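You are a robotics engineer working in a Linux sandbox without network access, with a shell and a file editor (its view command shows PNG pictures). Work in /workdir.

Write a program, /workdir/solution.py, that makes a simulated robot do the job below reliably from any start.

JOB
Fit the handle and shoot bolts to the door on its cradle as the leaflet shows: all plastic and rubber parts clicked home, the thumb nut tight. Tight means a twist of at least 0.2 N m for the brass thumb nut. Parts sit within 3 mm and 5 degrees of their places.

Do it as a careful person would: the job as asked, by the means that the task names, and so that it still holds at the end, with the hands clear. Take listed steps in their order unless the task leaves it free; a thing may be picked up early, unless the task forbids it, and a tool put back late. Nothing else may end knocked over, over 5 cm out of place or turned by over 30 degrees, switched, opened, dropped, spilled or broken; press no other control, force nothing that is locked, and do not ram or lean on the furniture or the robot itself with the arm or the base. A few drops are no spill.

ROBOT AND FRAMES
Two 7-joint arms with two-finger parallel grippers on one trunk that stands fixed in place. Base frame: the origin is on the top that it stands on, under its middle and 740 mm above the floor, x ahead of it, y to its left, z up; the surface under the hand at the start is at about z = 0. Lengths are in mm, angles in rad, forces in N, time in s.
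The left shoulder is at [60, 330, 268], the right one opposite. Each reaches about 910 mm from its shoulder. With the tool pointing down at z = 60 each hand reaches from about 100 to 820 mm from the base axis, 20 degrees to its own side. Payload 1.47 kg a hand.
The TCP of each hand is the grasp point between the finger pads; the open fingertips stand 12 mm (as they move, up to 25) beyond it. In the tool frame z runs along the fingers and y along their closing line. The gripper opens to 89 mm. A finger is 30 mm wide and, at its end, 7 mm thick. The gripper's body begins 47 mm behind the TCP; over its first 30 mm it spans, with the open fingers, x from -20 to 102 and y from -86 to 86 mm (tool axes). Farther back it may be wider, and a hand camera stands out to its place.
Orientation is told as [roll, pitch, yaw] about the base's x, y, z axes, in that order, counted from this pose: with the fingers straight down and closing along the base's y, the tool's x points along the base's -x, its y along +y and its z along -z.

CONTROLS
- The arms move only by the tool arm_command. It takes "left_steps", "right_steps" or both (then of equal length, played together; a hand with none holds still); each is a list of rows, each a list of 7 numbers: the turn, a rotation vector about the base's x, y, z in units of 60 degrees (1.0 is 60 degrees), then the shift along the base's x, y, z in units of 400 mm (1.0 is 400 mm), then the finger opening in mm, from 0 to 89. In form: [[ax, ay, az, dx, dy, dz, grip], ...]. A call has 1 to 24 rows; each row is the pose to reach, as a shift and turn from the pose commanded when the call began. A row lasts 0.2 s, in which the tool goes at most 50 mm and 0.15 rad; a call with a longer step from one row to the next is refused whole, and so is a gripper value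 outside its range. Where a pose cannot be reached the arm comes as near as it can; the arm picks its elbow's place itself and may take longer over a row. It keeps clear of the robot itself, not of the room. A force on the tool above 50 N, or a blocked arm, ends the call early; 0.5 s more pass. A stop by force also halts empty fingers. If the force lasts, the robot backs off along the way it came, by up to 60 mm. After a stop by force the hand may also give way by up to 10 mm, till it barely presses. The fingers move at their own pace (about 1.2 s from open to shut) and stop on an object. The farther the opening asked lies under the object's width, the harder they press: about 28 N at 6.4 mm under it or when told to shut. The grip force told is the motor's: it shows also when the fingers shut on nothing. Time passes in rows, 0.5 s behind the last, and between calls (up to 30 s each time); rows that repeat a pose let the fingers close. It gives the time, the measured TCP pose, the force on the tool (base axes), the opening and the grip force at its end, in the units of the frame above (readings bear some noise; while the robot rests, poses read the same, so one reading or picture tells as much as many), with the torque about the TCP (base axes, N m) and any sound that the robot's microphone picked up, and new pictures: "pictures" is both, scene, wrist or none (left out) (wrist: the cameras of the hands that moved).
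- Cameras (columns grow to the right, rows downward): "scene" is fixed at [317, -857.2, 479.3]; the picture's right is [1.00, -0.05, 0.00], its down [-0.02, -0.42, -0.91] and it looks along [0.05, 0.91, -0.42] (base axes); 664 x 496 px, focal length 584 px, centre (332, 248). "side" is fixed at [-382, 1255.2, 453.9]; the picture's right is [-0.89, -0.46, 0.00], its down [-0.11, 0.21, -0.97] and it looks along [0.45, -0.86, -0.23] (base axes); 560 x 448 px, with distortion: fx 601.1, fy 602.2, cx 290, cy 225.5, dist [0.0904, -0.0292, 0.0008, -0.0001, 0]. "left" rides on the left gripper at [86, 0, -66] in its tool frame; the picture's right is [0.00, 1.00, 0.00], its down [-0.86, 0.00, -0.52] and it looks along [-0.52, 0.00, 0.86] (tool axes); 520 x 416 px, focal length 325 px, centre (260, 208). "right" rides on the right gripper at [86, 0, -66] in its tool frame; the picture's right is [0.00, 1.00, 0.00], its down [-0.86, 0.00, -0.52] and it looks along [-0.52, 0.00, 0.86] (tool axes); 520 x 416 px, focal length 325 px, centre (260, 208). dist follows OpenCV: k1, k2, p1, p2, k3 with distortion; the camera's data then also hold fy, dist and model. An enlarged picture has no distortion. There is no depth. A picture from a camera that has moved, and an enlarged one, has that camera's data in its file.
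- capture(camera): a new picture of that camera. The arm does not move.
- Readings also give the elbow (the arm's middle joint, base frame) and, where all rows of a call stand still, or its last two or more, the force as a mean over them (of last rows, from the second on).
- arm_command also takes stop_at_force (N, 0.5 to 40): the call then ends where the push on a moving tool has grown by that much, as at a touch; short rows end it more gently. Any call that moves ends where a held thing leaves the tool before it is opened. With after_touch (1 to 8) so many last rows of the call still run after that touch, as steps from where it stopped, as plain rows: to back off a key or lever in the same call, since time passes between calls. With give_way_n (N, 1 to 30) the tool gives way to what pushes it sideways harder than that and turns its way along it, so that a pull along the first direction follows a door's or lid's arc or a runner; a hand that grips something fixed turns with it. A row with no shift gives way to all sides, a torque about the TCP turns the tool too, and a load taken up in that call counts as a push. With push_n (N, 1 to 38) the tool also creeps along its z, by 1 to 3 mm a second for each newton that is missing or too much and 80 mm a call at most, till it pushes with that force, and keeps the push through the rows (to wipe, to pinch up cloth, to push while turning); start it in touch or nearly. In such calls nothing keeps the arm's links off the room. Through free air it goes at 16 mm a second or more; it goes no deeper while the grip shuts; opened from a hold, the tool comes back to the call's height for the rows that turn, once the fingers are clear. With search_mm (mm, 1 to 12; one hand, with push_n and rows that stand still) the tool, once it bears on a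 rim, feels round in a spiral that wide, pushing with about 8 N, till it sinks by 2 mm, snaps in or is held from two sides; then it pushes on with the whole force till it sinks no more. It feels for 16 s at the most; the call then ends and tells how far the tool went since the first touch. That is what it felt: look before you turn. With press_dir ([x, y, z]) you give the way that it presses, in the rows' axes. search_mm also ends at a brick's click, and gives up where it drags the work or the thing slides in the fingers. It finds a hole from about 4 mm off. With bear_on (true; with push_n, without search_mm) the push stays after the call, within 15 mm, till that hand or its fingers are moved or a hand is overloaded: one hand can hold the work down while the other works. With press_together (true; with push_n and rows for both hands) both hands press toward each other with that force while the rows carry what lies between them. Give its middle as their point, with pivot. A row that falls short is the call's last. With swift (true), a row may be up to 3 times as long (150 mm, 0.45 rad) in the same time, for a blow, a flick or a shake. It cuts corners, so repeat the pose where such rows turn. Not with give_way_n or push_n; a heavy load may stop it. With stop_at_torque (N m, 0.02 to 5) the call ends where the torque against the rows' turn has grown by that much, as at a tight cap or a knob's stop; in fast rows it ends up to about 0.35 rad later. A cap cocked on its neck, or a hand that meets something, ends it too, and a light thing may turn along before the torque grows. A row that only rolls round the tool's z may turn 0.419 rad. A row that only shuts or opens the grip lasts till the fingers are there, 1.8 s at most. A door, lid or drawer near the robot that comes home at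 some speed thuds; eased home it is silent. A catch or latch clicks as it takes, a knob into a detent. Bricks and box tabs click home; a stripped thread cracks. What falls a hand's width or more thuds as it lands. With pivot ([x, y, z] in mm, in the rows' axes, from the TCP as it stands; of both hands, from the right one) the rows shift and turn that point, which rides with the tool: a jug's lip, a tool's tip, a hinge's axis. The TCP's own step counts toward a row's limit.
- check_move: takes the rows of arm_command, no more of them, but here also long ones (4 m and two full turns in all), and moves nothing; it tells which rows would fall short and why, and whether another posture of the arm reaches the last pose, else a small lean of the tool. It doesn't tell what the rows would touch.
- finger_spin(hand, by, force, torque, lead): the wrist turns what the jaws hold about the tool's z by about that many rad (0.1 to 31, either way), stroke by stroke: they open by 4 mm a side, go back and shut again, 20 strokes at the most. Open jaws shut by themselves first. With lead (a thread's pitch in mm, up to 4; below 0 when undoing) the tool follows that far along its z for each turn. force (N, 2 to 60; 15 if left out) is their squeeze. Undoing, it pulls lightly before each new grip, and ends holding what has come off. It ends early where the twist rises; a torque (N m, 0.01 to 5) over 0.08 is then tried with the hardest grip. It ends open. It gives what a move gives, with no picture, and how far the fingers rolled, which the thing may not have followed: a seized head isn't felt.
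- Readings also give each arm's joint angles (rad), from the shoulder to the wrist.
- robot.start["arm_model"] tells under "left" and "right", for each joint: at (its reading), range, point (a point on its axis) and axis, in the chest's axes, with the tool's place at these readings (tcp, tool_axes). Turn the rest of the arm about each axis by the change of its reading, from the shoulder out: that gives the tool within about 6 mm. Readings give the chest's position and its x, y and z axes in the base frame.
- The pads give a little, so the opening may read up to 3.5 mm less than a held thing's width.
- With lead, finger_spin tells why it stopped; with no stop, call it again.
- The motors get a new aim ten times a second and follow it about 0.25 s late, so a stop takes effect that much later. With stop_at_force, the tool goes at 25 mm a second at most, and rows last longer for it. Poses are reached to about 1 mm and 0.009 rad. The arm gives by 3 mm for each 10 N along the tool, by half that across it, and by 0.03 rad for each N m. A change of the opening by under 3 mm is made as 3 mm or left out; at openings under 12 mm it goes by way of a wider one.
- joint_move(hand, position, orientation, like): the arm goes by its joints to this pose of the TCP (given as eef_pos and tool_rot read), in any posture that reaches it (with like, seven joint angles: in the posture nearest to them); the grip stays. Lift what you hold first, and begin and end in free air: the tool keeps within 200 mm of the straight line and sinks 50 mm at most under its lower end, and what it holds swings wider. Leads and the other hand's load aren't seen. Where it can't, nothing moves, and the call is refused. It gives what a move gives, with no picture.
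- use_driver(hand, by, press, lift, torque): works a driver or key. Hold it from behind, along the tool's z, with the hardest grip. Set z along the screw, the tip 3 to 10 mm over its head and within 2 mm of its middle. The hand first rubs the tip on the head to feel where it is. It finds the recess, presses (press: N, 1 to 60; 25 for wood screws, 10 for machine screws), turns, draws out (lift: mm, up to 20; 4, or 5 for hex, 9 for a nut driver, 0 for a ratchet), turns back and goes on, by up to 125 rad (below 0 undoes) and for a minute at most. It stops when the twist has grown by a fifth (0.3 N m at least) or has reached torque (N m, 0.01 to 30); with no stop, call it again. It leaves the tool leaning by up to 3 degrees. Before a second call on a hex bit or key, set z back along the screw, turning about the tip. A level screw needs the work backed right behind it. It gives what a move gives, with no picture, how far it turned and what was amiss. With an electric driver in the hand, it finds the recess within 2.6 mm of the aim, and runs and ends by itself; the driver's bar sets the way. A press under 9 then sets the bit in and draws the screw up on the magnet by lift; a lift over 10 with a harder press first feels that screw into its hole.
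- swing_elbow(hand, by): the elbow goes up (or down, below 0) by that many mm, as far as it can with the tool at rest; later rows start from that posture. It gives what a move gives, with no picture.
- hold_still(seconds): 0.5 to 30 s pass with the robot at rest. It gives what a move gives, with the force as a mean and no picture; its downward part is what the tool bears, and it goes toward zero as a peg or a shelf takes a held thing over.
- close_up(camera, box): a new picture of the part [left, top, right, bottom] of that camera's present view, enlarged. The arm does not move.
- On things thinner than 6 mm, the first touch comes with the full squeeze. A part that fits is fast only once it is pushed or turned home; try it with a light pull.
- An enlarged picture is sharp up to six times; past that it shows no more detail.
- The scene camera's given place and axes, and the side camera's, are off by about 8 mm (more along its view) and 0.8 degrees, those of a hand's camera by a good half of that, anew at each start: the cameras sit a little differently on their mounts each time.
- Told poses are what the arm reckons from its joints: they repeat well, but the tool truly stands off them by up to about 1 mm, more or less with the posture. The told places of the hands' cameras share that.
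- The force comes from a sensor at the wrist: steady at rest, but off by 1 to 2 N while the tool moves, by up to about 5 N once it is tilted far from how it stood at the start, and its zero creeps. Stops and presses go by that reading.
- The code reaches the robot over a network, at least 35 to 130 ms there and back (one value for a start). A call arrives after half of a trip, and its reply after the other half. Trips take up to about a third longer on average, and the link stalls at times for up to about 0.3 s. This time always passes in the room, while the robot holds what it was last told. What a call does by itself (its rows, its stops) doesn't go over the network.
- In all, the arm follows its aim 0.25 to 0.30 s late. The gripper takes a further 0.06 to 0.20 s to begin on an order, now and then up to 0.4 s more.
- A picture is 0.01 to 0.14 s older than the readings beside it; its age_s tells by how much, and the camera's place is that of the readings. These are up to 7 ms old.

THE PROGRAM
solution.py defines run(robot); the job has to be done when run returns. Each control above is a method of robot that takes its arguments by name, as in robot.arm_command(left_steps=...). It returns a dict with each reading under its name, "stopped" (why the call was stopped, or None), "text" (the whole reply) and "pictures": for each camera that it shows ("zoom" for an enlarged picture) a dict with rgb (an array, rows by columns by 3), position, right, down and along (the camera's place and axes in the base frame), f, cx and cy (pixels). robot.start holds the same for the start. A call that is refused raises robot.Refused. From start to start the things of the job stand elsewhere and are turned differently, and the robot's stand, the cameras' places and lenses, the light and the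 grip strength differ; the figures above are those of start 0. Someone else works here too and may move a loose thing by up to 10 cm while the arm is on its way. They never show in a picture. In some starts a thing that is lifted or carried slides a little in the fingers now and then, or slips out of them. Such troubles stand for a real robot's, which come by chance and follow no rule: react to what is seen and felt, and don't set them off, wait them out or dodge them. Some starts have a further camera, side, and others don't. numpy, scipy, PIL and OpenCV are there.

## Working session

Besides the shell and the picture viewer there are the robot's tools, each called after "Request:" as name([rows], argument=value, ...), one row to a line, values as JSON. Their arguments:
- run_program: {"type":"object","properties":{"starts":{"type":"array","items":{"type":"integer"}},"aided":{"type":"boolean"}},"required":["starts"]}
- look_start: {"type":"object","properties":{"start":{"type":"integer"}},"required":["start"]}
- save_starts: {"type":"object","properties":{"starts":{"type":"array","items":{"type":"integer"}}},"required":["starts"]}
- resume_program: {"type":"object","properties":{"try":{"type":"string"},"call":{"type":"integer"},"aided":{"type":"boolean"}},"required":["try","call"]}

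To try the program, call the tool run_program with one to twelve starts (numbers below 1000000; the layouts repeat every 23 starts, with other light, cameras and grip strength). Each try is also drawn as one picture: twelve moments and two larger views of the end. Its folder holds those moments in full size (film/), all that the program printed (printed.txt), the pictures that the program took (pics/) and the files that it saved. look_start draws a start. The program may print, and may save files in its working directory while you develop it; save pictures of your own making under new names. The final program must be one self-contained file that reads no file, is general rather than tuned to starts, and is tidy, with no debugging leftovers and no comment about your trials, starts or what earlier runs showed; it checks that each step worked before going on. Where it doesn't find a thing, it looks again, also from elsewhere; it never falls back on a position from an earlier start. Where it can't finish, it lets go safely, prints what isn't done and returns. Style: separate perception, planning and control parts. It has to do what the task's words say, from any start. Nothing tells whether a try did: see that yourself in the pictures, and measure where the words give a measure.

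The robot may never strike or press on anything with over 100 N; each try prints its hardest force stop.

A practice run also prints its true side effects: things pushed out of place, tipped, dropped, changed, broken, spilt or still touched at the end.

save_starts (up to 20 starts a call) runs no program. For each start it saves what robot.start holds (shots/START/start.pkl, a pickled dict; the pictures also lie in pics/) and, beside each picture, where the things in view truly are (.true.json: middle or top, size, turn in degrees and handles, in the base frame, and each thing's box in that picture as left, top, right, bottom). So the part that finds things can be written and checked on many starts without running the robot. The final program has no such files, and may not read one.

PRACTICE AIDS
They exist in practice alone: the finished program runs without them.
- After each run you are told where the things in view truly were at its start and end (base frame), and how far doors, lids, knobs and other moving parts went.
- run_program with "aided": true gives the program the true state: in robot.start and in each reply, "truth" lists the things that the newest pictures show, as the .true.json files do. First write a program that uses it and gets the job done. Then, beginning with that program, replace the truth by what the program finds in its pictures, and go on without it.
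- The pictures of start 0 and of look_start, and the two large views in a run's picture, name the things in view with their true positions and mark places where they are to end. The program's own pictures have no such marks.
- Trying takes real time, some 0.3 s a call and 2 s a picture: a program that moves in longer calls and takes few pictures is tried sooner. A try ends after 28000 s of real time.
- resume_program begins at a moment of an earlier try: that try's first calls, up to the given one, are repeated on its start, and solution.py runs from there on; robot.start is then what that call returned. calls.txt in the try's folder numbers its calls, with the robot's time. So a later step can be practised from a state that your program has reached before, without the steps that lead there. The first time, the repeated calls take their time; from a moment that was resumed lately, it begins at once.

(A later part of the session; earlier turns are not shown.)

```bash
cd /workdir && wc -l src/*.py dev/*.py && cat src/10_geometry.py src/20_shapes.py
```

```text
   267 src/10_geometry.py
   279 src/20_shapes.py
   210 src/30_fit.py
   290 src/35_bench.py
    66 src/40_kinematics.py
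   324 src/45_planner.py
   160 src/60_control.py
   611 src/70_job.py
     8 dev/build.py
     6 dev/cat.py
     5 dev/dump.py
    17 dev/e1.py
    22 dev/e2.py
    38 dev/e3.py
   100 dev/lib.py
    10 dev/m1.py
    31 dev/m2.py
    17 dev/m3.py
    63 dev/m4.py
    44 dev/m5.py
    37 dev/p1.py
    28 dev/p2.py
     9 dev/p3.py
    39 dev/p4.py
    43 dev/p5.py
     9 dev/p6.py
    48 dev/phys.py
    36 dev/record.py
    10 dev/s1.py
    13 dev/sheet.py
    14 dev/t1.py
    20 dev/t2.py
    15 dev/t3.py
    29 dev/t4.py
    21 dev/t5.py
     6 dev/t6.py
    21 dev/t7.py
    16 dev/t8.py
    35 dev/t9.py
    63 dev/trace.py
    17 dev/truth.py
    69 dev/xlib.py
  3166 total
"""Fits a handle and shoot bolts to a door on its cradle, in the order of the leaflet.

Parts of this file: geometry, shapes of the things, perception, planning, control, the job.
Lengths are in mm, angles in rad; poses are 4x4 matrices in the base frame.
"""
import functools
import itertools
from collections import namedtuple

import cv2
import numpy as np
from scipy.optimize import least_squares
from scipy.spatial.transform import Rotation

# ======================================================================================
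# Geometry
# ======================================================================================

PI = np.pi
X, Y, Z = np.eye(3)
TOOL_DOWN = np.diag([-1.0, 1.0, -1.0])


def unit(v):
    v = np.asarray(v, float)
    return v / np.maximum(np.linalg.norm(v, axis=-1, keepdims=True), 1e-9)


def turn(vector):
    """Rotation matrix of a rotation vector."""
    return cv2.Rodrigues(np.asarray(vector, float))[0]


def turn_vector(matrix):
    return Rotation.from_matrix(matrix).as_rotvec()


def pose(rotation=None, position=None):
    T = np.eye(4)
    if rotation is not None:
        T[:3, :3] = rotation
    if position is not None:
        T[:3, 3] = position
    return T


def at(x=0.0, y=0.0, z=0.0, yaw=0.0):
    return pose(turn(yaw * Z), (x, y, z))


def inverse(T):
    return pose(T[:3, :3].T, -T[:3, :3].T @ T[:3, 3])


def apply(T, points):
    return np.asarray(points, float) @ T[:3, :3].T + T[:3, 3]


def shifted(T, shift):
    return pose(T[:3, :3], T[:3, 3] + shift)


def moved(T, step):
    """T turned about its own origin by step[:3] and shifted by step[3:], in base axes."""
    return pose(turn(step[:3]) @ T[:3, :3], T[:3, 3] + step[3:])


def difference(A, B):
    """The step that takes pose B to pose A."""
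    return np.r_[turn_vector(A[:3, :3] @ B[:3, :3].T), A[:3, 3] - B[:3, 3]]


def distance(A, B):
    return float(np.linalg.norm(A[:3, 3] - B[:3, 3]))


def angle(a, b):
    return float(np.arccos(np.clip(unit(a) @ unit(b), -1, 1)))


def align(a, b):
    """The smallest rotation that takes direction a to direction b."""
    axis = np.cross(a, b)
    if np.linalg.norm(axis) < 1e-6:
        axis = np.cross(a, X if abs(unit(a)[0]) < 0.9 else Y)
    return turn(unit(axis) * angle(a, b))


def yaw_of(T):
    return float(np.arctan2(T[1, 0], T[0, 0]))


def wrap(a, period=2 * PI):
    return (a + period / 2) % period - period / 2


def body_top(planes, x, y, swell=0.0):
    """The height of a convex body over each place; 0 beside it."""
    rise = np.where(np.abs(planes[:, 2]) < 1e-6, 1e-6, planes[:, 2])
    offsets = planes[:, 3] + swell * np.hypot(planes[:, 0], planes[:, 1])
    bounds = (offsets - x[..., None] * planes[:, 0] - y[..., None] * planes[:, 1]) / rise
    top = bounds[..., rise > 0].min(axis=-1)
    return np.where(top >= bounds[..., rise < 0].max(axis=-1), top, 0.0)


class Solids:
    """A set of convex bodies, each given by its planes as rows (normal, offset) and its corners."""

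    def __init__(self, bodies=()):
        self.bodies = list(bodies)
        self.planes = np.vstack([planes for planes, _ in self.bodies] or [np.zeros((0, 4))])
        self.corners = np.vstack([corners for _, corners in self.bodies] or [np.zeros((0, 3))])
        self.starts = np.cumsum([0] + [len(planes) for planes, _ in self.bodies[:-1]])

    def __add__(self, other):
        return Solids(self.bodies + other.bodies)

    def placed(self, T):
        back = pose(T[:3, :3].T, T[:3, :3].T @ T[:3, 3])
        return Solids((planes @ back, apply(T, corners)) for planes, corners in self.bodies)

    def gaps(self, points):
        """How far each point lies outside each body (below 0 inside)."""
        heights = points @ self.planes[:, :3].T - self.planes[:, 3]
        return np.maximum.reduceat(heights, self.starts, axis=1)

    def near(self, centre, radius):
        if not self.bodies:
            return self
        return Solids(itertools.compress(self.bodies, self.gaps(np.array([centre]))[0] < radius))

    def clearance(self, points):
        return self.gaps(points).min(axis=1) if self.bodies else np.full(len(points), 1e3)

    def level_under(self, points):
        """The height of the first thing under each point, or of the bench."""
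        heights = np.zeros(np.shape(points)[:-1])
        for planes, corners in self.bodies:
            top = body_top(planes, points[..., 0], points[..., 1])
            heights = np.maximum(heights, np.where(top <= points[..., 2], top, 0))
        return heights

    def _spans(self, points, eye, margin):
        """Where the line from each point (0) to the eye (1) enters and leaves each body."""
        room = self.planes[:, 3] + margin - points @ self.planes[:, :3].T
        rate = (eye - points) @ self.planes[:, :3].T
        rate[np.abs(rate) < 1e-9] = 1e-9
        crossing = room / rate
        enter = np.maximum.reduceat(np.where(rate < 0, crossing, 0.0), self.starts, axis=1)
        leave = np.minimum.reduceat(np.where(rate > 0, crossing, 1.0), self.starts, axis=1)
        return np.maximum(enter, 0), np.minimum(leave, 1)

    def hide(self, points, eye, margin=0.0):
        """Which points cannot be seen from the eye; the margin swells the bodies."""
        if not self.bodies or not len(points):
            return np.zeros(len(points), bool)
        enter, leave = self._spans(points, eye, margin)
        return (enter < leave).any(axis=1)

    def first_hit(self, points, eye):
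        """What the eye meets first on its way to each point."""
        if not self.bodies:
            return points
        enter, leave = self._spans(points, eye, 0.0)
        return points + (eye - points) * np.where(enter < leave, leave, 0).max(axis=1, keepdims=True)


class Shape:
    """A thing's convex bodies, and points along the edges that it shows in a picture."""

    def __init__(self, spacing=2.0):
        self.spacing = spacing
        self.points, self.tangents = np.zeros((0, 3)), np.zeros((0, 3))
        self.walls = np.zeros((0, 5))  # points on axes of round walls, with radius and flare
        self.solids = Solids()

    def _add(self, points, tangents):
        self.points = np.vstack([self.points, points])
        self.tangents = np.vstack([self.tangents, tangents])
        return self

    def _body(self, sides, foot, z0, top, z1):
        corners = np.vstack([np.c_[foot, np.full(len(foot), z0)], np.c_[top, np.full(len(top), z1)]])
        self.solids += Solids([(np.vstack([sides, (0, 0, 1, z1), (0, 0, -1, -z0)]), corners)])

    def _fractions(self, length):
        count = max(2, int(round(length / self.spacing)))
        return (np.arange(count) + 0.5) / count

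    def line(self, a, b):
        a, b = np.array(a, float), np.array(b, float)
        s = self._fractions(np.linalg.norm(b - a))
        return self._add(a + s[:, None] * (b - a), np.tile(unit(b - a), (len(s), 1)))

    def outline(self, polygon, z):
        for a, b in zip(polygon, polygon[1:] + polygon[:1]):
            self.line((*a, z), (*b, z))
        return self

    def circle(self, r, z, x=0.0, y=0.0):
        a = 2 * PI * self._fractions(max(2 * PI * r, 12 * self.spacing))
        return self._add(np.c_[x + r * np.cos(a), y + r * np.sin(a), z + 0 * a],
                         np.c_[-np.sin(a), np.cos(a), 0 * a])

    def prism(self, polygon, z0, z1, edges="top foot sides"):
        """A convex polygon, anticlockwise, raised from z0 to z1."""
        corners = np.array(polygon, float)
        normals = unit((np.roll(corners, -1, axis=0) - corners)[:, ::-1] * (1, -1))
        sides = np.c_[normals, np.zeros(len(corners)), (normals * corners).sum(axis=1)]
        self._body(sides, corners, z0, corners, z1)
        if "top" in edges:
            self.outline(polygon, z1)
        if "foot" in edges:
            self.outline(polygon, z0)
        if "sides" in edges:
            for corner in polygon:
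                self.line((*corner, z0), (*corner, z1))
        return self

    def box(self, x0, x1, y0, y1, z0, z1, edges="top foot sides"):
        return self.prism(rectangle(x0, x1, y0, y1), z0, z1, edges)

    def cone(self, r0, z0, r1, z1, x=0.0, y=0.0, edges="top foot sides", facets=20):
        flare = (r1 - r0) / (z1 - z0)
        a = 2 * PI * np.arange(facets) / facets
        sides = np.c_[np.cos(a), np.sin(a), -flare + 0 * a,
                      r0 * np.cos(PI / facets) - flare * z0 + x * np.cos(a) + y * np.sin(a)]
        ring = np.c_[np.cos(a + PI / facets), np.sin(a + PI / facets)]
        self._body(sides / np.hypot(1, flare), (x, y) + r0 * ring, z0, (x, y) + r1 * ring, z1)
        if "top" in edges:
            self.circle(r1, z1, x, y)
        if "foot" in edges:
            self.circle(r0, z0, x, y)
        if "sides" in edges:
            s = self._fractions(2 * (z1 - z0))
            self.walls = np.vstack([self.walls, np.c_[x + 0 * s, y + 0 * s, z0 + s * (z1 - z0),
                                                      r0 + s * (r1 - r0), flare + 0 * s]])
        return self

    def cylinder(self, r, z0, z1, x=0.0, y=0.0, edges="top foot sides", facets=20):
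        return self.cone(r, z0, r, z1, x, y, edges, facets)

    def join(self, other, T):
        """Adds a shape without round walls at pose T."""
        self.solids += other.solids.placed(T)
        return self._add(apply(T, other.points), other.tangents @ T[:3, :3].T)

    def edges(self, eye):
        """Edge points and tangents, with the contours of round walls as seen from the eye."""
        points, tangents = [self.points], [self.tangents]
        axis, radius, flare = self.walls[:, :3], self.walls[:, 3], self.walls[:, 4]
        sight = eye - axis
        cosine = (radius + flare * sight[:, 2]) / np.maximum(np.hypot(sight[:, 0], sight[:, 1]), 1e-6)
        shown = np.abs(cosine) < 1
        for side in (-1, 1):
            a = np.arctan2(sight[:, 1], sight[:, 0]) + side * np.arccos(np.clip(cosine, -1, 1))
            outward = np.c_[np.cos(a), np.sin(a), 0 * a]
            points.append((axis + radius[:, None] * outward)[shown])
            tangents.append(unit(Z + flare[:, None] * outward)[shown])
        return np.vstack(points), np.vstack(tangents)


def rectangle(x0, x1, y0, y1):
    (x0, x1), (y0, y1) = sorted((x0, x1)), sorted((y0, y1))
    return [(x0, y0), (x1, y0), (x1, y1), (x0, y1)]


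# ======================================================================================
# Shapes of the things
# ======================================================================================
# The cradle, the door and the kit board have x across the bench and z = 0 at their feet.
# A part has z = 0 at the face on which it is seated, with z up as it is fitted.

SPINDLE_X = -15.0
CRADLE_FLOOR, CRADLE_TOP, BOARD_TOP = 12.0, 52.0, 14.0
BOSS_TOP = 18.2
GUIDE_BOSSES = [(SPINDLE_X - 20 * side, side * y) for side in (-1, 1) for y in (70, 140)]
BUFFER_BOSSES = [(46, -150), (46, 150)]
GUIDE_STANDS = [(-30, 54), (-90, 54), (-90, 0), (-90, -54)]
BUFFER_STANDS = [(-30, 0), (-30, -54)]
WASHER_PEG = (90, 54)


def cradle_shape():
    def tab(thickness, low, high):
        wedge = Shape(3.0).prism([(0, 0), (thickness, 0), (thickness, high), (0, low)], -9, 9)
        return Shape().join(wedge, pose(np.c_[X, Z, -Y]))

    corner, nest = tab(6.7, 5, 10), tab(5.7, 5.7, 10)
    s = Shape(5.0).box(-74.8, 74.8, -199.7, 199.7, 0, CRADLE_FLOOR, "top")
    for k in (-1, 1):
        s.box(-74.8, 74.8, 160 * k, 194.8 * k, CRADLE_FLOOR, CRADLE_TOP)
        for j in (-1, 1):
            s.cylinder(6.6, CRADLE_FLOOR, 13.2, 57 * j, 75 * k, "top", 8)
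            s.cylinder(5.5, 13.2, 17.5, 57 * j, 75 * k, "", 6)
            s.join(corner, at(65.6 * j, 169.7 * k, CRADLE_TOP, (j - 1) * PI / 2))
            s.join(corner, at(56 * j, 180.6 * k, CRADLE_TOP, k * PI / 2))
        for y in (0, -62):
            s.join(nest, at(SPINDLE_X + 9.4 * k, y, CRADLE_FLOOR, (k - 1) * PI / 2))
    s.join(nest, at(SPINDLE_X, 12.3, CRADLE_FLOOR, PI / 2))
    s.join(nest, at(SPINDLE_X, -80.3, CRADLE_FLOOR, -PI / 2))
    s.spacing = 2.0
    return s.outline(rectangle(52.6, 65.8, -28, 28), CRADLE_FLOOR + 0.1)


def door_shape():
    s = Shape(6.0).box(-65, 65, -180, 180, 0, 2, "foot")
    for k in (-1, 1):
        notch = SPINDLE_X - 20 * k
        s.box(65 * k, 63.3 * k, -180, 180, 0, 26, "").line((65 * k, -180, 26), (65 * k, 180, 26))
        for x0, x1, top in ((-65, notch - 7, 26), (notch - 7, notch + 7, BOSS_TOP), (notch + 7, 65, 26)):
            s.box(x0, x1, 180 * k, 178.3 * k, 0, top, "").line((x0, 180 * k, top), (x1, 180 * k, top))
        for j in (-1, 1):
            s.line((notch + 7 * j, 179.3 * k, BOSS_TOP), (notch + 7 * j, 179.3 * k, 26))
            s.line((65 * j, 180 * k, 0), (65 * j, 180 * k, 26))
        s.box(65, 73, 78 * k, 122 * k, 0, 10, "")
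    s.spacing = 3.0
    for x, y in GUIDE_BOSSES:
        s.box(x - 21, x + 21, y - 8, y + 8, 2, BOSS_TOP, "top sides")
        s.circle(2.55, BOSS_TOP, x - 13, y).circle(2.55, BOSS_TOP, x + 13, y)
    for x, y in BUFFER_BOSSES:
        s.box(x - 9, x + 9, y - 9, y + 9, 2, 12, "top sides").circle(3.5, 12, x, y)
    for y in (-100, -35, 35, 100):
        s.circle(2, 2.2, 47, y)
    s.box(SPINDLE_X - 20, SPINDLE_X + 20, -20, 20, 2, 6, "top")
    s.spacing = 1.5
    return s.circle(9, 6, SPINDLE_X, 0)


def board_shape():
    s = Shape(6.0).box(-120, 120, -80, 80, 0, BOARD_TOP, "top")
    s.spacing = 1.2
    for x, y in GUIDE_STANDS:
        s.circle(2.8, BOARD_TOP, x - 13, y).circle(2.8, BOARD_TOP, x + 13, y)
    for x, y in BUFFER_STANDS:
        s.circle(3.7, BOARD_TOP, x, y)
    s.circle(9.2, BOARD_TOP, 30, 54)
    return s.cylinder(6, BOARD_TOP, 21, *WASHER_PEG, "", 8).cylinder(2.6, 21, 31, *WASHER_PEG, "", 8)


def rack_shape():
    s = Shape(4.0).box(-105, 105, -44.2, 44.2, 0, 7, "top")
    for x in (-60, 60):
        s.box(x - 4, x + 4, -42.3, 42.3, 7, 17, "top")
    return s


def leaflet_shape():
    face = Shape(6.0).outline(rectangle(0, 297, -210, 210), 0)
    stand = Shape().prism([(0, 0), (200, 0), (148.5, 257.2)], -210, 210, "")
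    return Shape().join(face, pose(turn(-PI / 3 * Y))).join(stand, pose(np.c_[X, Z, -Y]))


def other_kit_shape():
    """The kit board of the next work place."""
    return Shape(4.0).box(-108, 108, -116, 116, 0, 30, "top")


def other_kit_room():
    """That board, with the room that the things on and behind it take."""
    s = other_kit_shape().box(-95, 95, -100, 0, 0, 64).box(-100, 100, 0, 116, 0, 108)
    return s.box(-115, 125, 116, 700, 0, 80).solids


def unexplored_room():
    """The room that things may take on a bench not yet seen."""
    return Shape().box(-150, 900, -1250, 1250, 0, 110).box(520, 900, -1250, 1250, 0, 265).solids


def robot_room():
    """The arms' columns, the trunk and the wall behind the bench."""
    s = Shape().cylinder(62, 0, 500, -5, 0).box(790, 900, -1200, 1200, 0, 900)
    for y in (-330, 330):
        s.cylinder(66, 0, 16, 60, y).cylinder(50, 16, 300, 60, y).box(-60, 60, y - 30, y + 30, 0, 70)
    return s.solids


def handle_shape():
    s = Shape(2.0).box(-11.9, 79.8, -8.9, 8.9, 0, 9.5).cylinder(8, 9.5, 37, edges="sides")
    s.spacing = 1.3
    s.cylinder(17.1, 37, 39.7, edges="top").cylinder(6, 39.7, 52, edges="foot sides")
    s.box(-4, 4, -4, 4, 52, 68, "top sides").cylinder(3, 68, 85, edges="sides")
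    return s.cone(3, 85, 2, 86, edges="top")


def bush_shape():
    s = Shape(1.0).cylinder(13, 0.3, 7.7).circle(6.25, 7.7)
    return s.cylinder(9, -5, 0.3, edges="foot sides").circle(6.25, -5)


def crank_shape():
    plate = [(-27, -7), (-10, -13), (10, -13), (27, -7), (27, 7), (10, 13), (-10, 13), (-27, 7)]
    s = Shape(1.2).prism(plate, 0, 4).box(-9, 9, -9, 9, 4, 16)
    s.outline(rectangle(-4.25, 4.25, -4.25, 4.25), 16).outline(rectangle(-4.25, 4.25, -4.25, 4.25), 0)
    for x in (-20, 20):
        s.cylinder(3, 4, 15.5, x, 0, "sides", 12).cone(3, 15.5, 2, 16.5, x, 0, "top sides", 12)
    return s


def bolt_shape():
    s = Shape(3.0).prism([(-7, -6), (188, -6), (196, -3), (196, 3), (188, 6), (-7, 6)], 0, 3.8)
    s.spacing = 0.6
    return s.circle(3.35, 3.8).circle(3.35, 0)


def clip_shape():
    return Shape(0.7).cylinder(7, 0, 9.8).cone(7, 9.8, 4.5, 11.6, edges="").circle(3, 0)


def guide_shape():
    s = Shape(1.0).box(-18.8, 18.8, -6.8, 6.8, 4.5, 12.8, "top sides")
    s.line((-7, -6.8, 4.5), (7, -6.8, 4.5)).line((-7, 6.8, 4.5), (7, 6.8, 4.5))
    for k in (-1, 1):
        s.box(6.9 * k, 19 * k, -7, 7, 0, 4.5, "foot sides")
        s.cylinder(2.5, -6, 0, 13 * k, 0, "sides", 12).cone(1.5, -7, 2.5, -6, 13 * k, 0, "foot sides", 12)
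    return s


def washer_shape():
    return Shape(0.8).cylinder(11, 0.3, 2.7).circle(3.4, 2.7).circle(3.4, 0.3)


def nut_shape():
    return Shape(1.0).cylinder(12.4, 3.3, 12.6).circle(3.25, 12.6).cylinder(7, 0, 3.3, edges="").circle(3.25, 0)


def buffer_shape():
    s = Shape(0.8).cylinder(7.95, 0, 15).cone(7.95, 15, 5.95, 17, edges="top sides")
    return s.cylinder(3.5, -5.7, 0, edges="sides").cone(2.55, -7, 3.5, -5.7, edges="foot sides")


Pinch = namedtuple("Pinch", "middle axis width half_length half_height")
Pinch.__doc__ = "Two opposite faces that the fingers can close on."
Colour = namedtuple("Colour", "contrast low high")
Colour.__doc__ = "How a part stands out from its ground, and its range, in redness, yellowness and lightness."

RED = Colour((1.3, 0, 0), (0.42, -0.3, -2), (2, 0.7, 2))
BLUE = Colour((-1, -1, 0), (-2, -2, -2), (-0.08, -0.22, 2))
BRASS = Colour((-1.8, 1.8, 0), (-0.15, 0.36, -2), (0.42, 2, 2))
BLACK = Colour((-0.5, -0.5, -1), (-0.2, -0.25, -3), (0.22, 0.22, -0.1))
PALE = Colour((-1.3, -1.3, 0.9), (-0.15, -0.2, -0.45), (0.17, 0.2, 3))
DARK = Colour((0, 0, 0), (-0.3, -0.35, -3), (0.1, 0.1, 1))


class Kind:
    """A sort of part. folds tells how often it repeats about its z (0 if it is round).

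    rests lists how it can lie, the usual way first: the direction that then points down,
    in degrees from its -z and round its z.
    """

    def __init__(self, name, count, shape, colour, folds, rests, pinches, reversible=False):
        self.name, self.count, self.shape, self.colour = name, count, shape, colour
        self.folds, self.pinches = folds, pinches
        corners = shape.solids.corners
        self.middle = (corners.min(axis=0) + corners.max(axis=0)) / 2
        self.radius = float(np.linalg.norm(corners - self.middle, axis=1).max())
        self.rests = [self.lying(*np.radians(rest)) for rest in rests]
        self.twins = [at(yaw=2 * PI * k / (folds or 24)) for k in range(folds or 24)]
        self.faces = [np.eye(4)] + reversible * [pose(turn(PI * X), 2 * self.middle[2] * Z)]

    def lying(self, tilt, azimuth):
        """The pose of the part on a level ground, with its middle over the origin."""
        down = (np.sin(tilt) * np.cos(azimuth), np.sin(tilt) * np.sin(azimuth), -np.cos(tilt))
        R = align(down, -Z)
        return pose(R, -np.r_[(R @ self.middle)[:2], (self.shape.solids.corners @ R[2]).min()])

    def spun(self, T, step):
        """A pose, turned about the vertical through the origin in every way that looks different."""
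        folds = self.folds if abs(T[2, 2]) > 0.999 else 1
        return [at(yaw=a) @ T for a in np.arange(0, 2 * PI / folds - 1e-6, step)] if folds else [T]

    def twin(self, T, like):
        """Of the poses that come to the same as T, the one turned most like another."""
        twins = [T @ face @ twin for face in self.faces for twin in self.twins]
        T = max(twins, key=lambda twin: (twin[:3, :3] * like[:3, :3]).sum())
        return T if self.folds else pose(align(like[:3, 2], T[:3, 2]) @ like[:3, :3], T[:3, 3])

    def misfit(self, T, seat):
        """How far any point of the part is from its place."""
        corners = self.shape.solids.corners
        return float(np.linalg.norm(apply(self.twin(T, seat), corners) - apply(seat, corners), axis=1).max())


HANDLE = Kind("handle", 1, handle_shape(), PALE, 1, [(0, 0), (78, 90), (78, -90), (82, 180), (135, 0)],
              [Pinch((0, 0, 60), X, 8, 4, 8), Pinch((0, 0, 60), Y, 8, 4, 8)])
BUSH = Kind("bush", 1, bush_shape(), PALE, 0, [(0, 0), (90, 90), (53, 90), (180, 90)],
            [Pinch((0, 0, 4), X, 26, 0, 3.7)])
CRANK = Kind("crank", 1, crank_shape(), BRASS, 2, [(0, 0), (108, 90), (110, 0), (180, 0)],
             [Pinch((0, 0, 10), Y, 18, 9, 6), Pinch((0, 0, 2), Y, 26, 10, 2), Pinch((0, 0, 2), X, 54, 7, 2)])
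BOLT = Kind("shoot bolt", 2, bolt_shape(), DARK, 1, [(0, 0)], [Pinch((62, 0, 1.9), Y, 12, 5, 1.9)], True)
CLIP = Kind("clip", 2, clip_shape(), RED, 0, [(0, 0), (90, 90), (180, 90)], [Pinch((0, 0, 5), X, 14, 0, 4.8)])
GUIDE = Kind("bolt guide", 4, guide_shape(), BLUE, 2, [(90, 90), (180, 0), (0, 0), (90, 0), (50, 90)],
             [Pinch((0, 0, 8.6), Y, 13.8, 12, 4.2), Pinch((0, 0, 6.4), X, 38, 6.8, 6.4)])
WASHER = Kind("washer", 1, washer_shape(), PALE, 0, [(0, 0)], [Pinch((0, 0, 1.5), X, 22, 0, 1.2)], True)
NUT = Kind("thumb nut", 1, nut_shape(), BRASS, 0, [(0, 0), (90, 90), (180, 90)],
           [Pinch((0, 0, 8), X, 24.8, 0, 4.6)])
BUFFER = Kind("buffer", 2, buffer_shape(), BLACK, 0, [(90, 90), (180, 90), (0, 0), (50, 90), (135, 90)],
              [Pinch((0, 0, 7.5), X, 16, 0, 7.5), Pinch((0, 0, -3), X, 7, 0, 2.8)])
SMALL_KINDS = [CRANK, GUIDE, CLIP, NUT, BUSH, WASHER, BUFFER]
KINDS = SMALL_KINDS + [HANDLE, BOLT]
DOOR, CRADLE, BOARD = door_shape(), cradle_shape(), board_shape()
RACK, LEAFLET, OTHER_KIT = rack_shape(), leaflet_shape(), other_kit_shape()


def fingertip(gap):
    """How far the fingertips stand beyond the TCP at this opening."""
    return np.sqrt(55.0 ** 2 - (gap / 2 - 9) ** 2) - 29.3


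def finger_boxes(gap, sweep=0.0):
    """The fingers, then their links, as boxes in the tool frame; sweep adds what opening them covers."""
    tip, boxes = fingertip(gap), []
    for half_width, y0, y1, z0, z1 in ((13, 0, 7, -1.1, 0), (15, 0, 7, -3, -1.1), (16, 0, 7, -39, -3),
                                       (8, 7, 13.5, -40, -9), (15, 2, 19, -66, -39), (7, 19, 35, -70, -47),
                                       (7, 35, 51, -84, -60)):
        for k in (-1, 1):
            sides = sorted((k * (gap / 2 + y0), k * (gap / 2 + y1 + sweep / 2)))
            boxes.append((-half_width, half_width, *sides, tip + z0, tip + z1))
    return boxes


HAND_BOXES = [(-21, 31, -50, 50, -80, -47), (-37, 37, -50, 50, -160, -80), (-52, -37, -17, 17, -122, -80),
              (73, 95, -13, 13, -92, -65), (95, 110, -13, 13, -98, -76), (37, 73, -5, 5, -122, -92),
              (-45, 45, -50, 50, -260, -160)]


def box_probes(boxes, spacing):
    """Points along the edges of boxes in the tool frame, and on the faces that go first."""
    probes = []
    for limits in boxes:
        axes = [np.linspace(low, high, int(np.ceil((high - low) / spacing)) + 1)
                for low, high in zip(limits[::2], limits[1::2])]
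        points = np.stack(np.meshgrid(*axes), axis=-1).reshape(-1, 3)
        outermost = (points == limits[::2]) | (points == limits[1::2])
        probes.append(points[(outermost.sum(axis=1) > 1) | (points[:, 2] == limits[5])])
    return np.vstack(probes)


def finger_solids(gap):
    s = Shape()
    for limits in finger_boxes(gap):
        s.box(*limits, edges="")
    return s.solids
```

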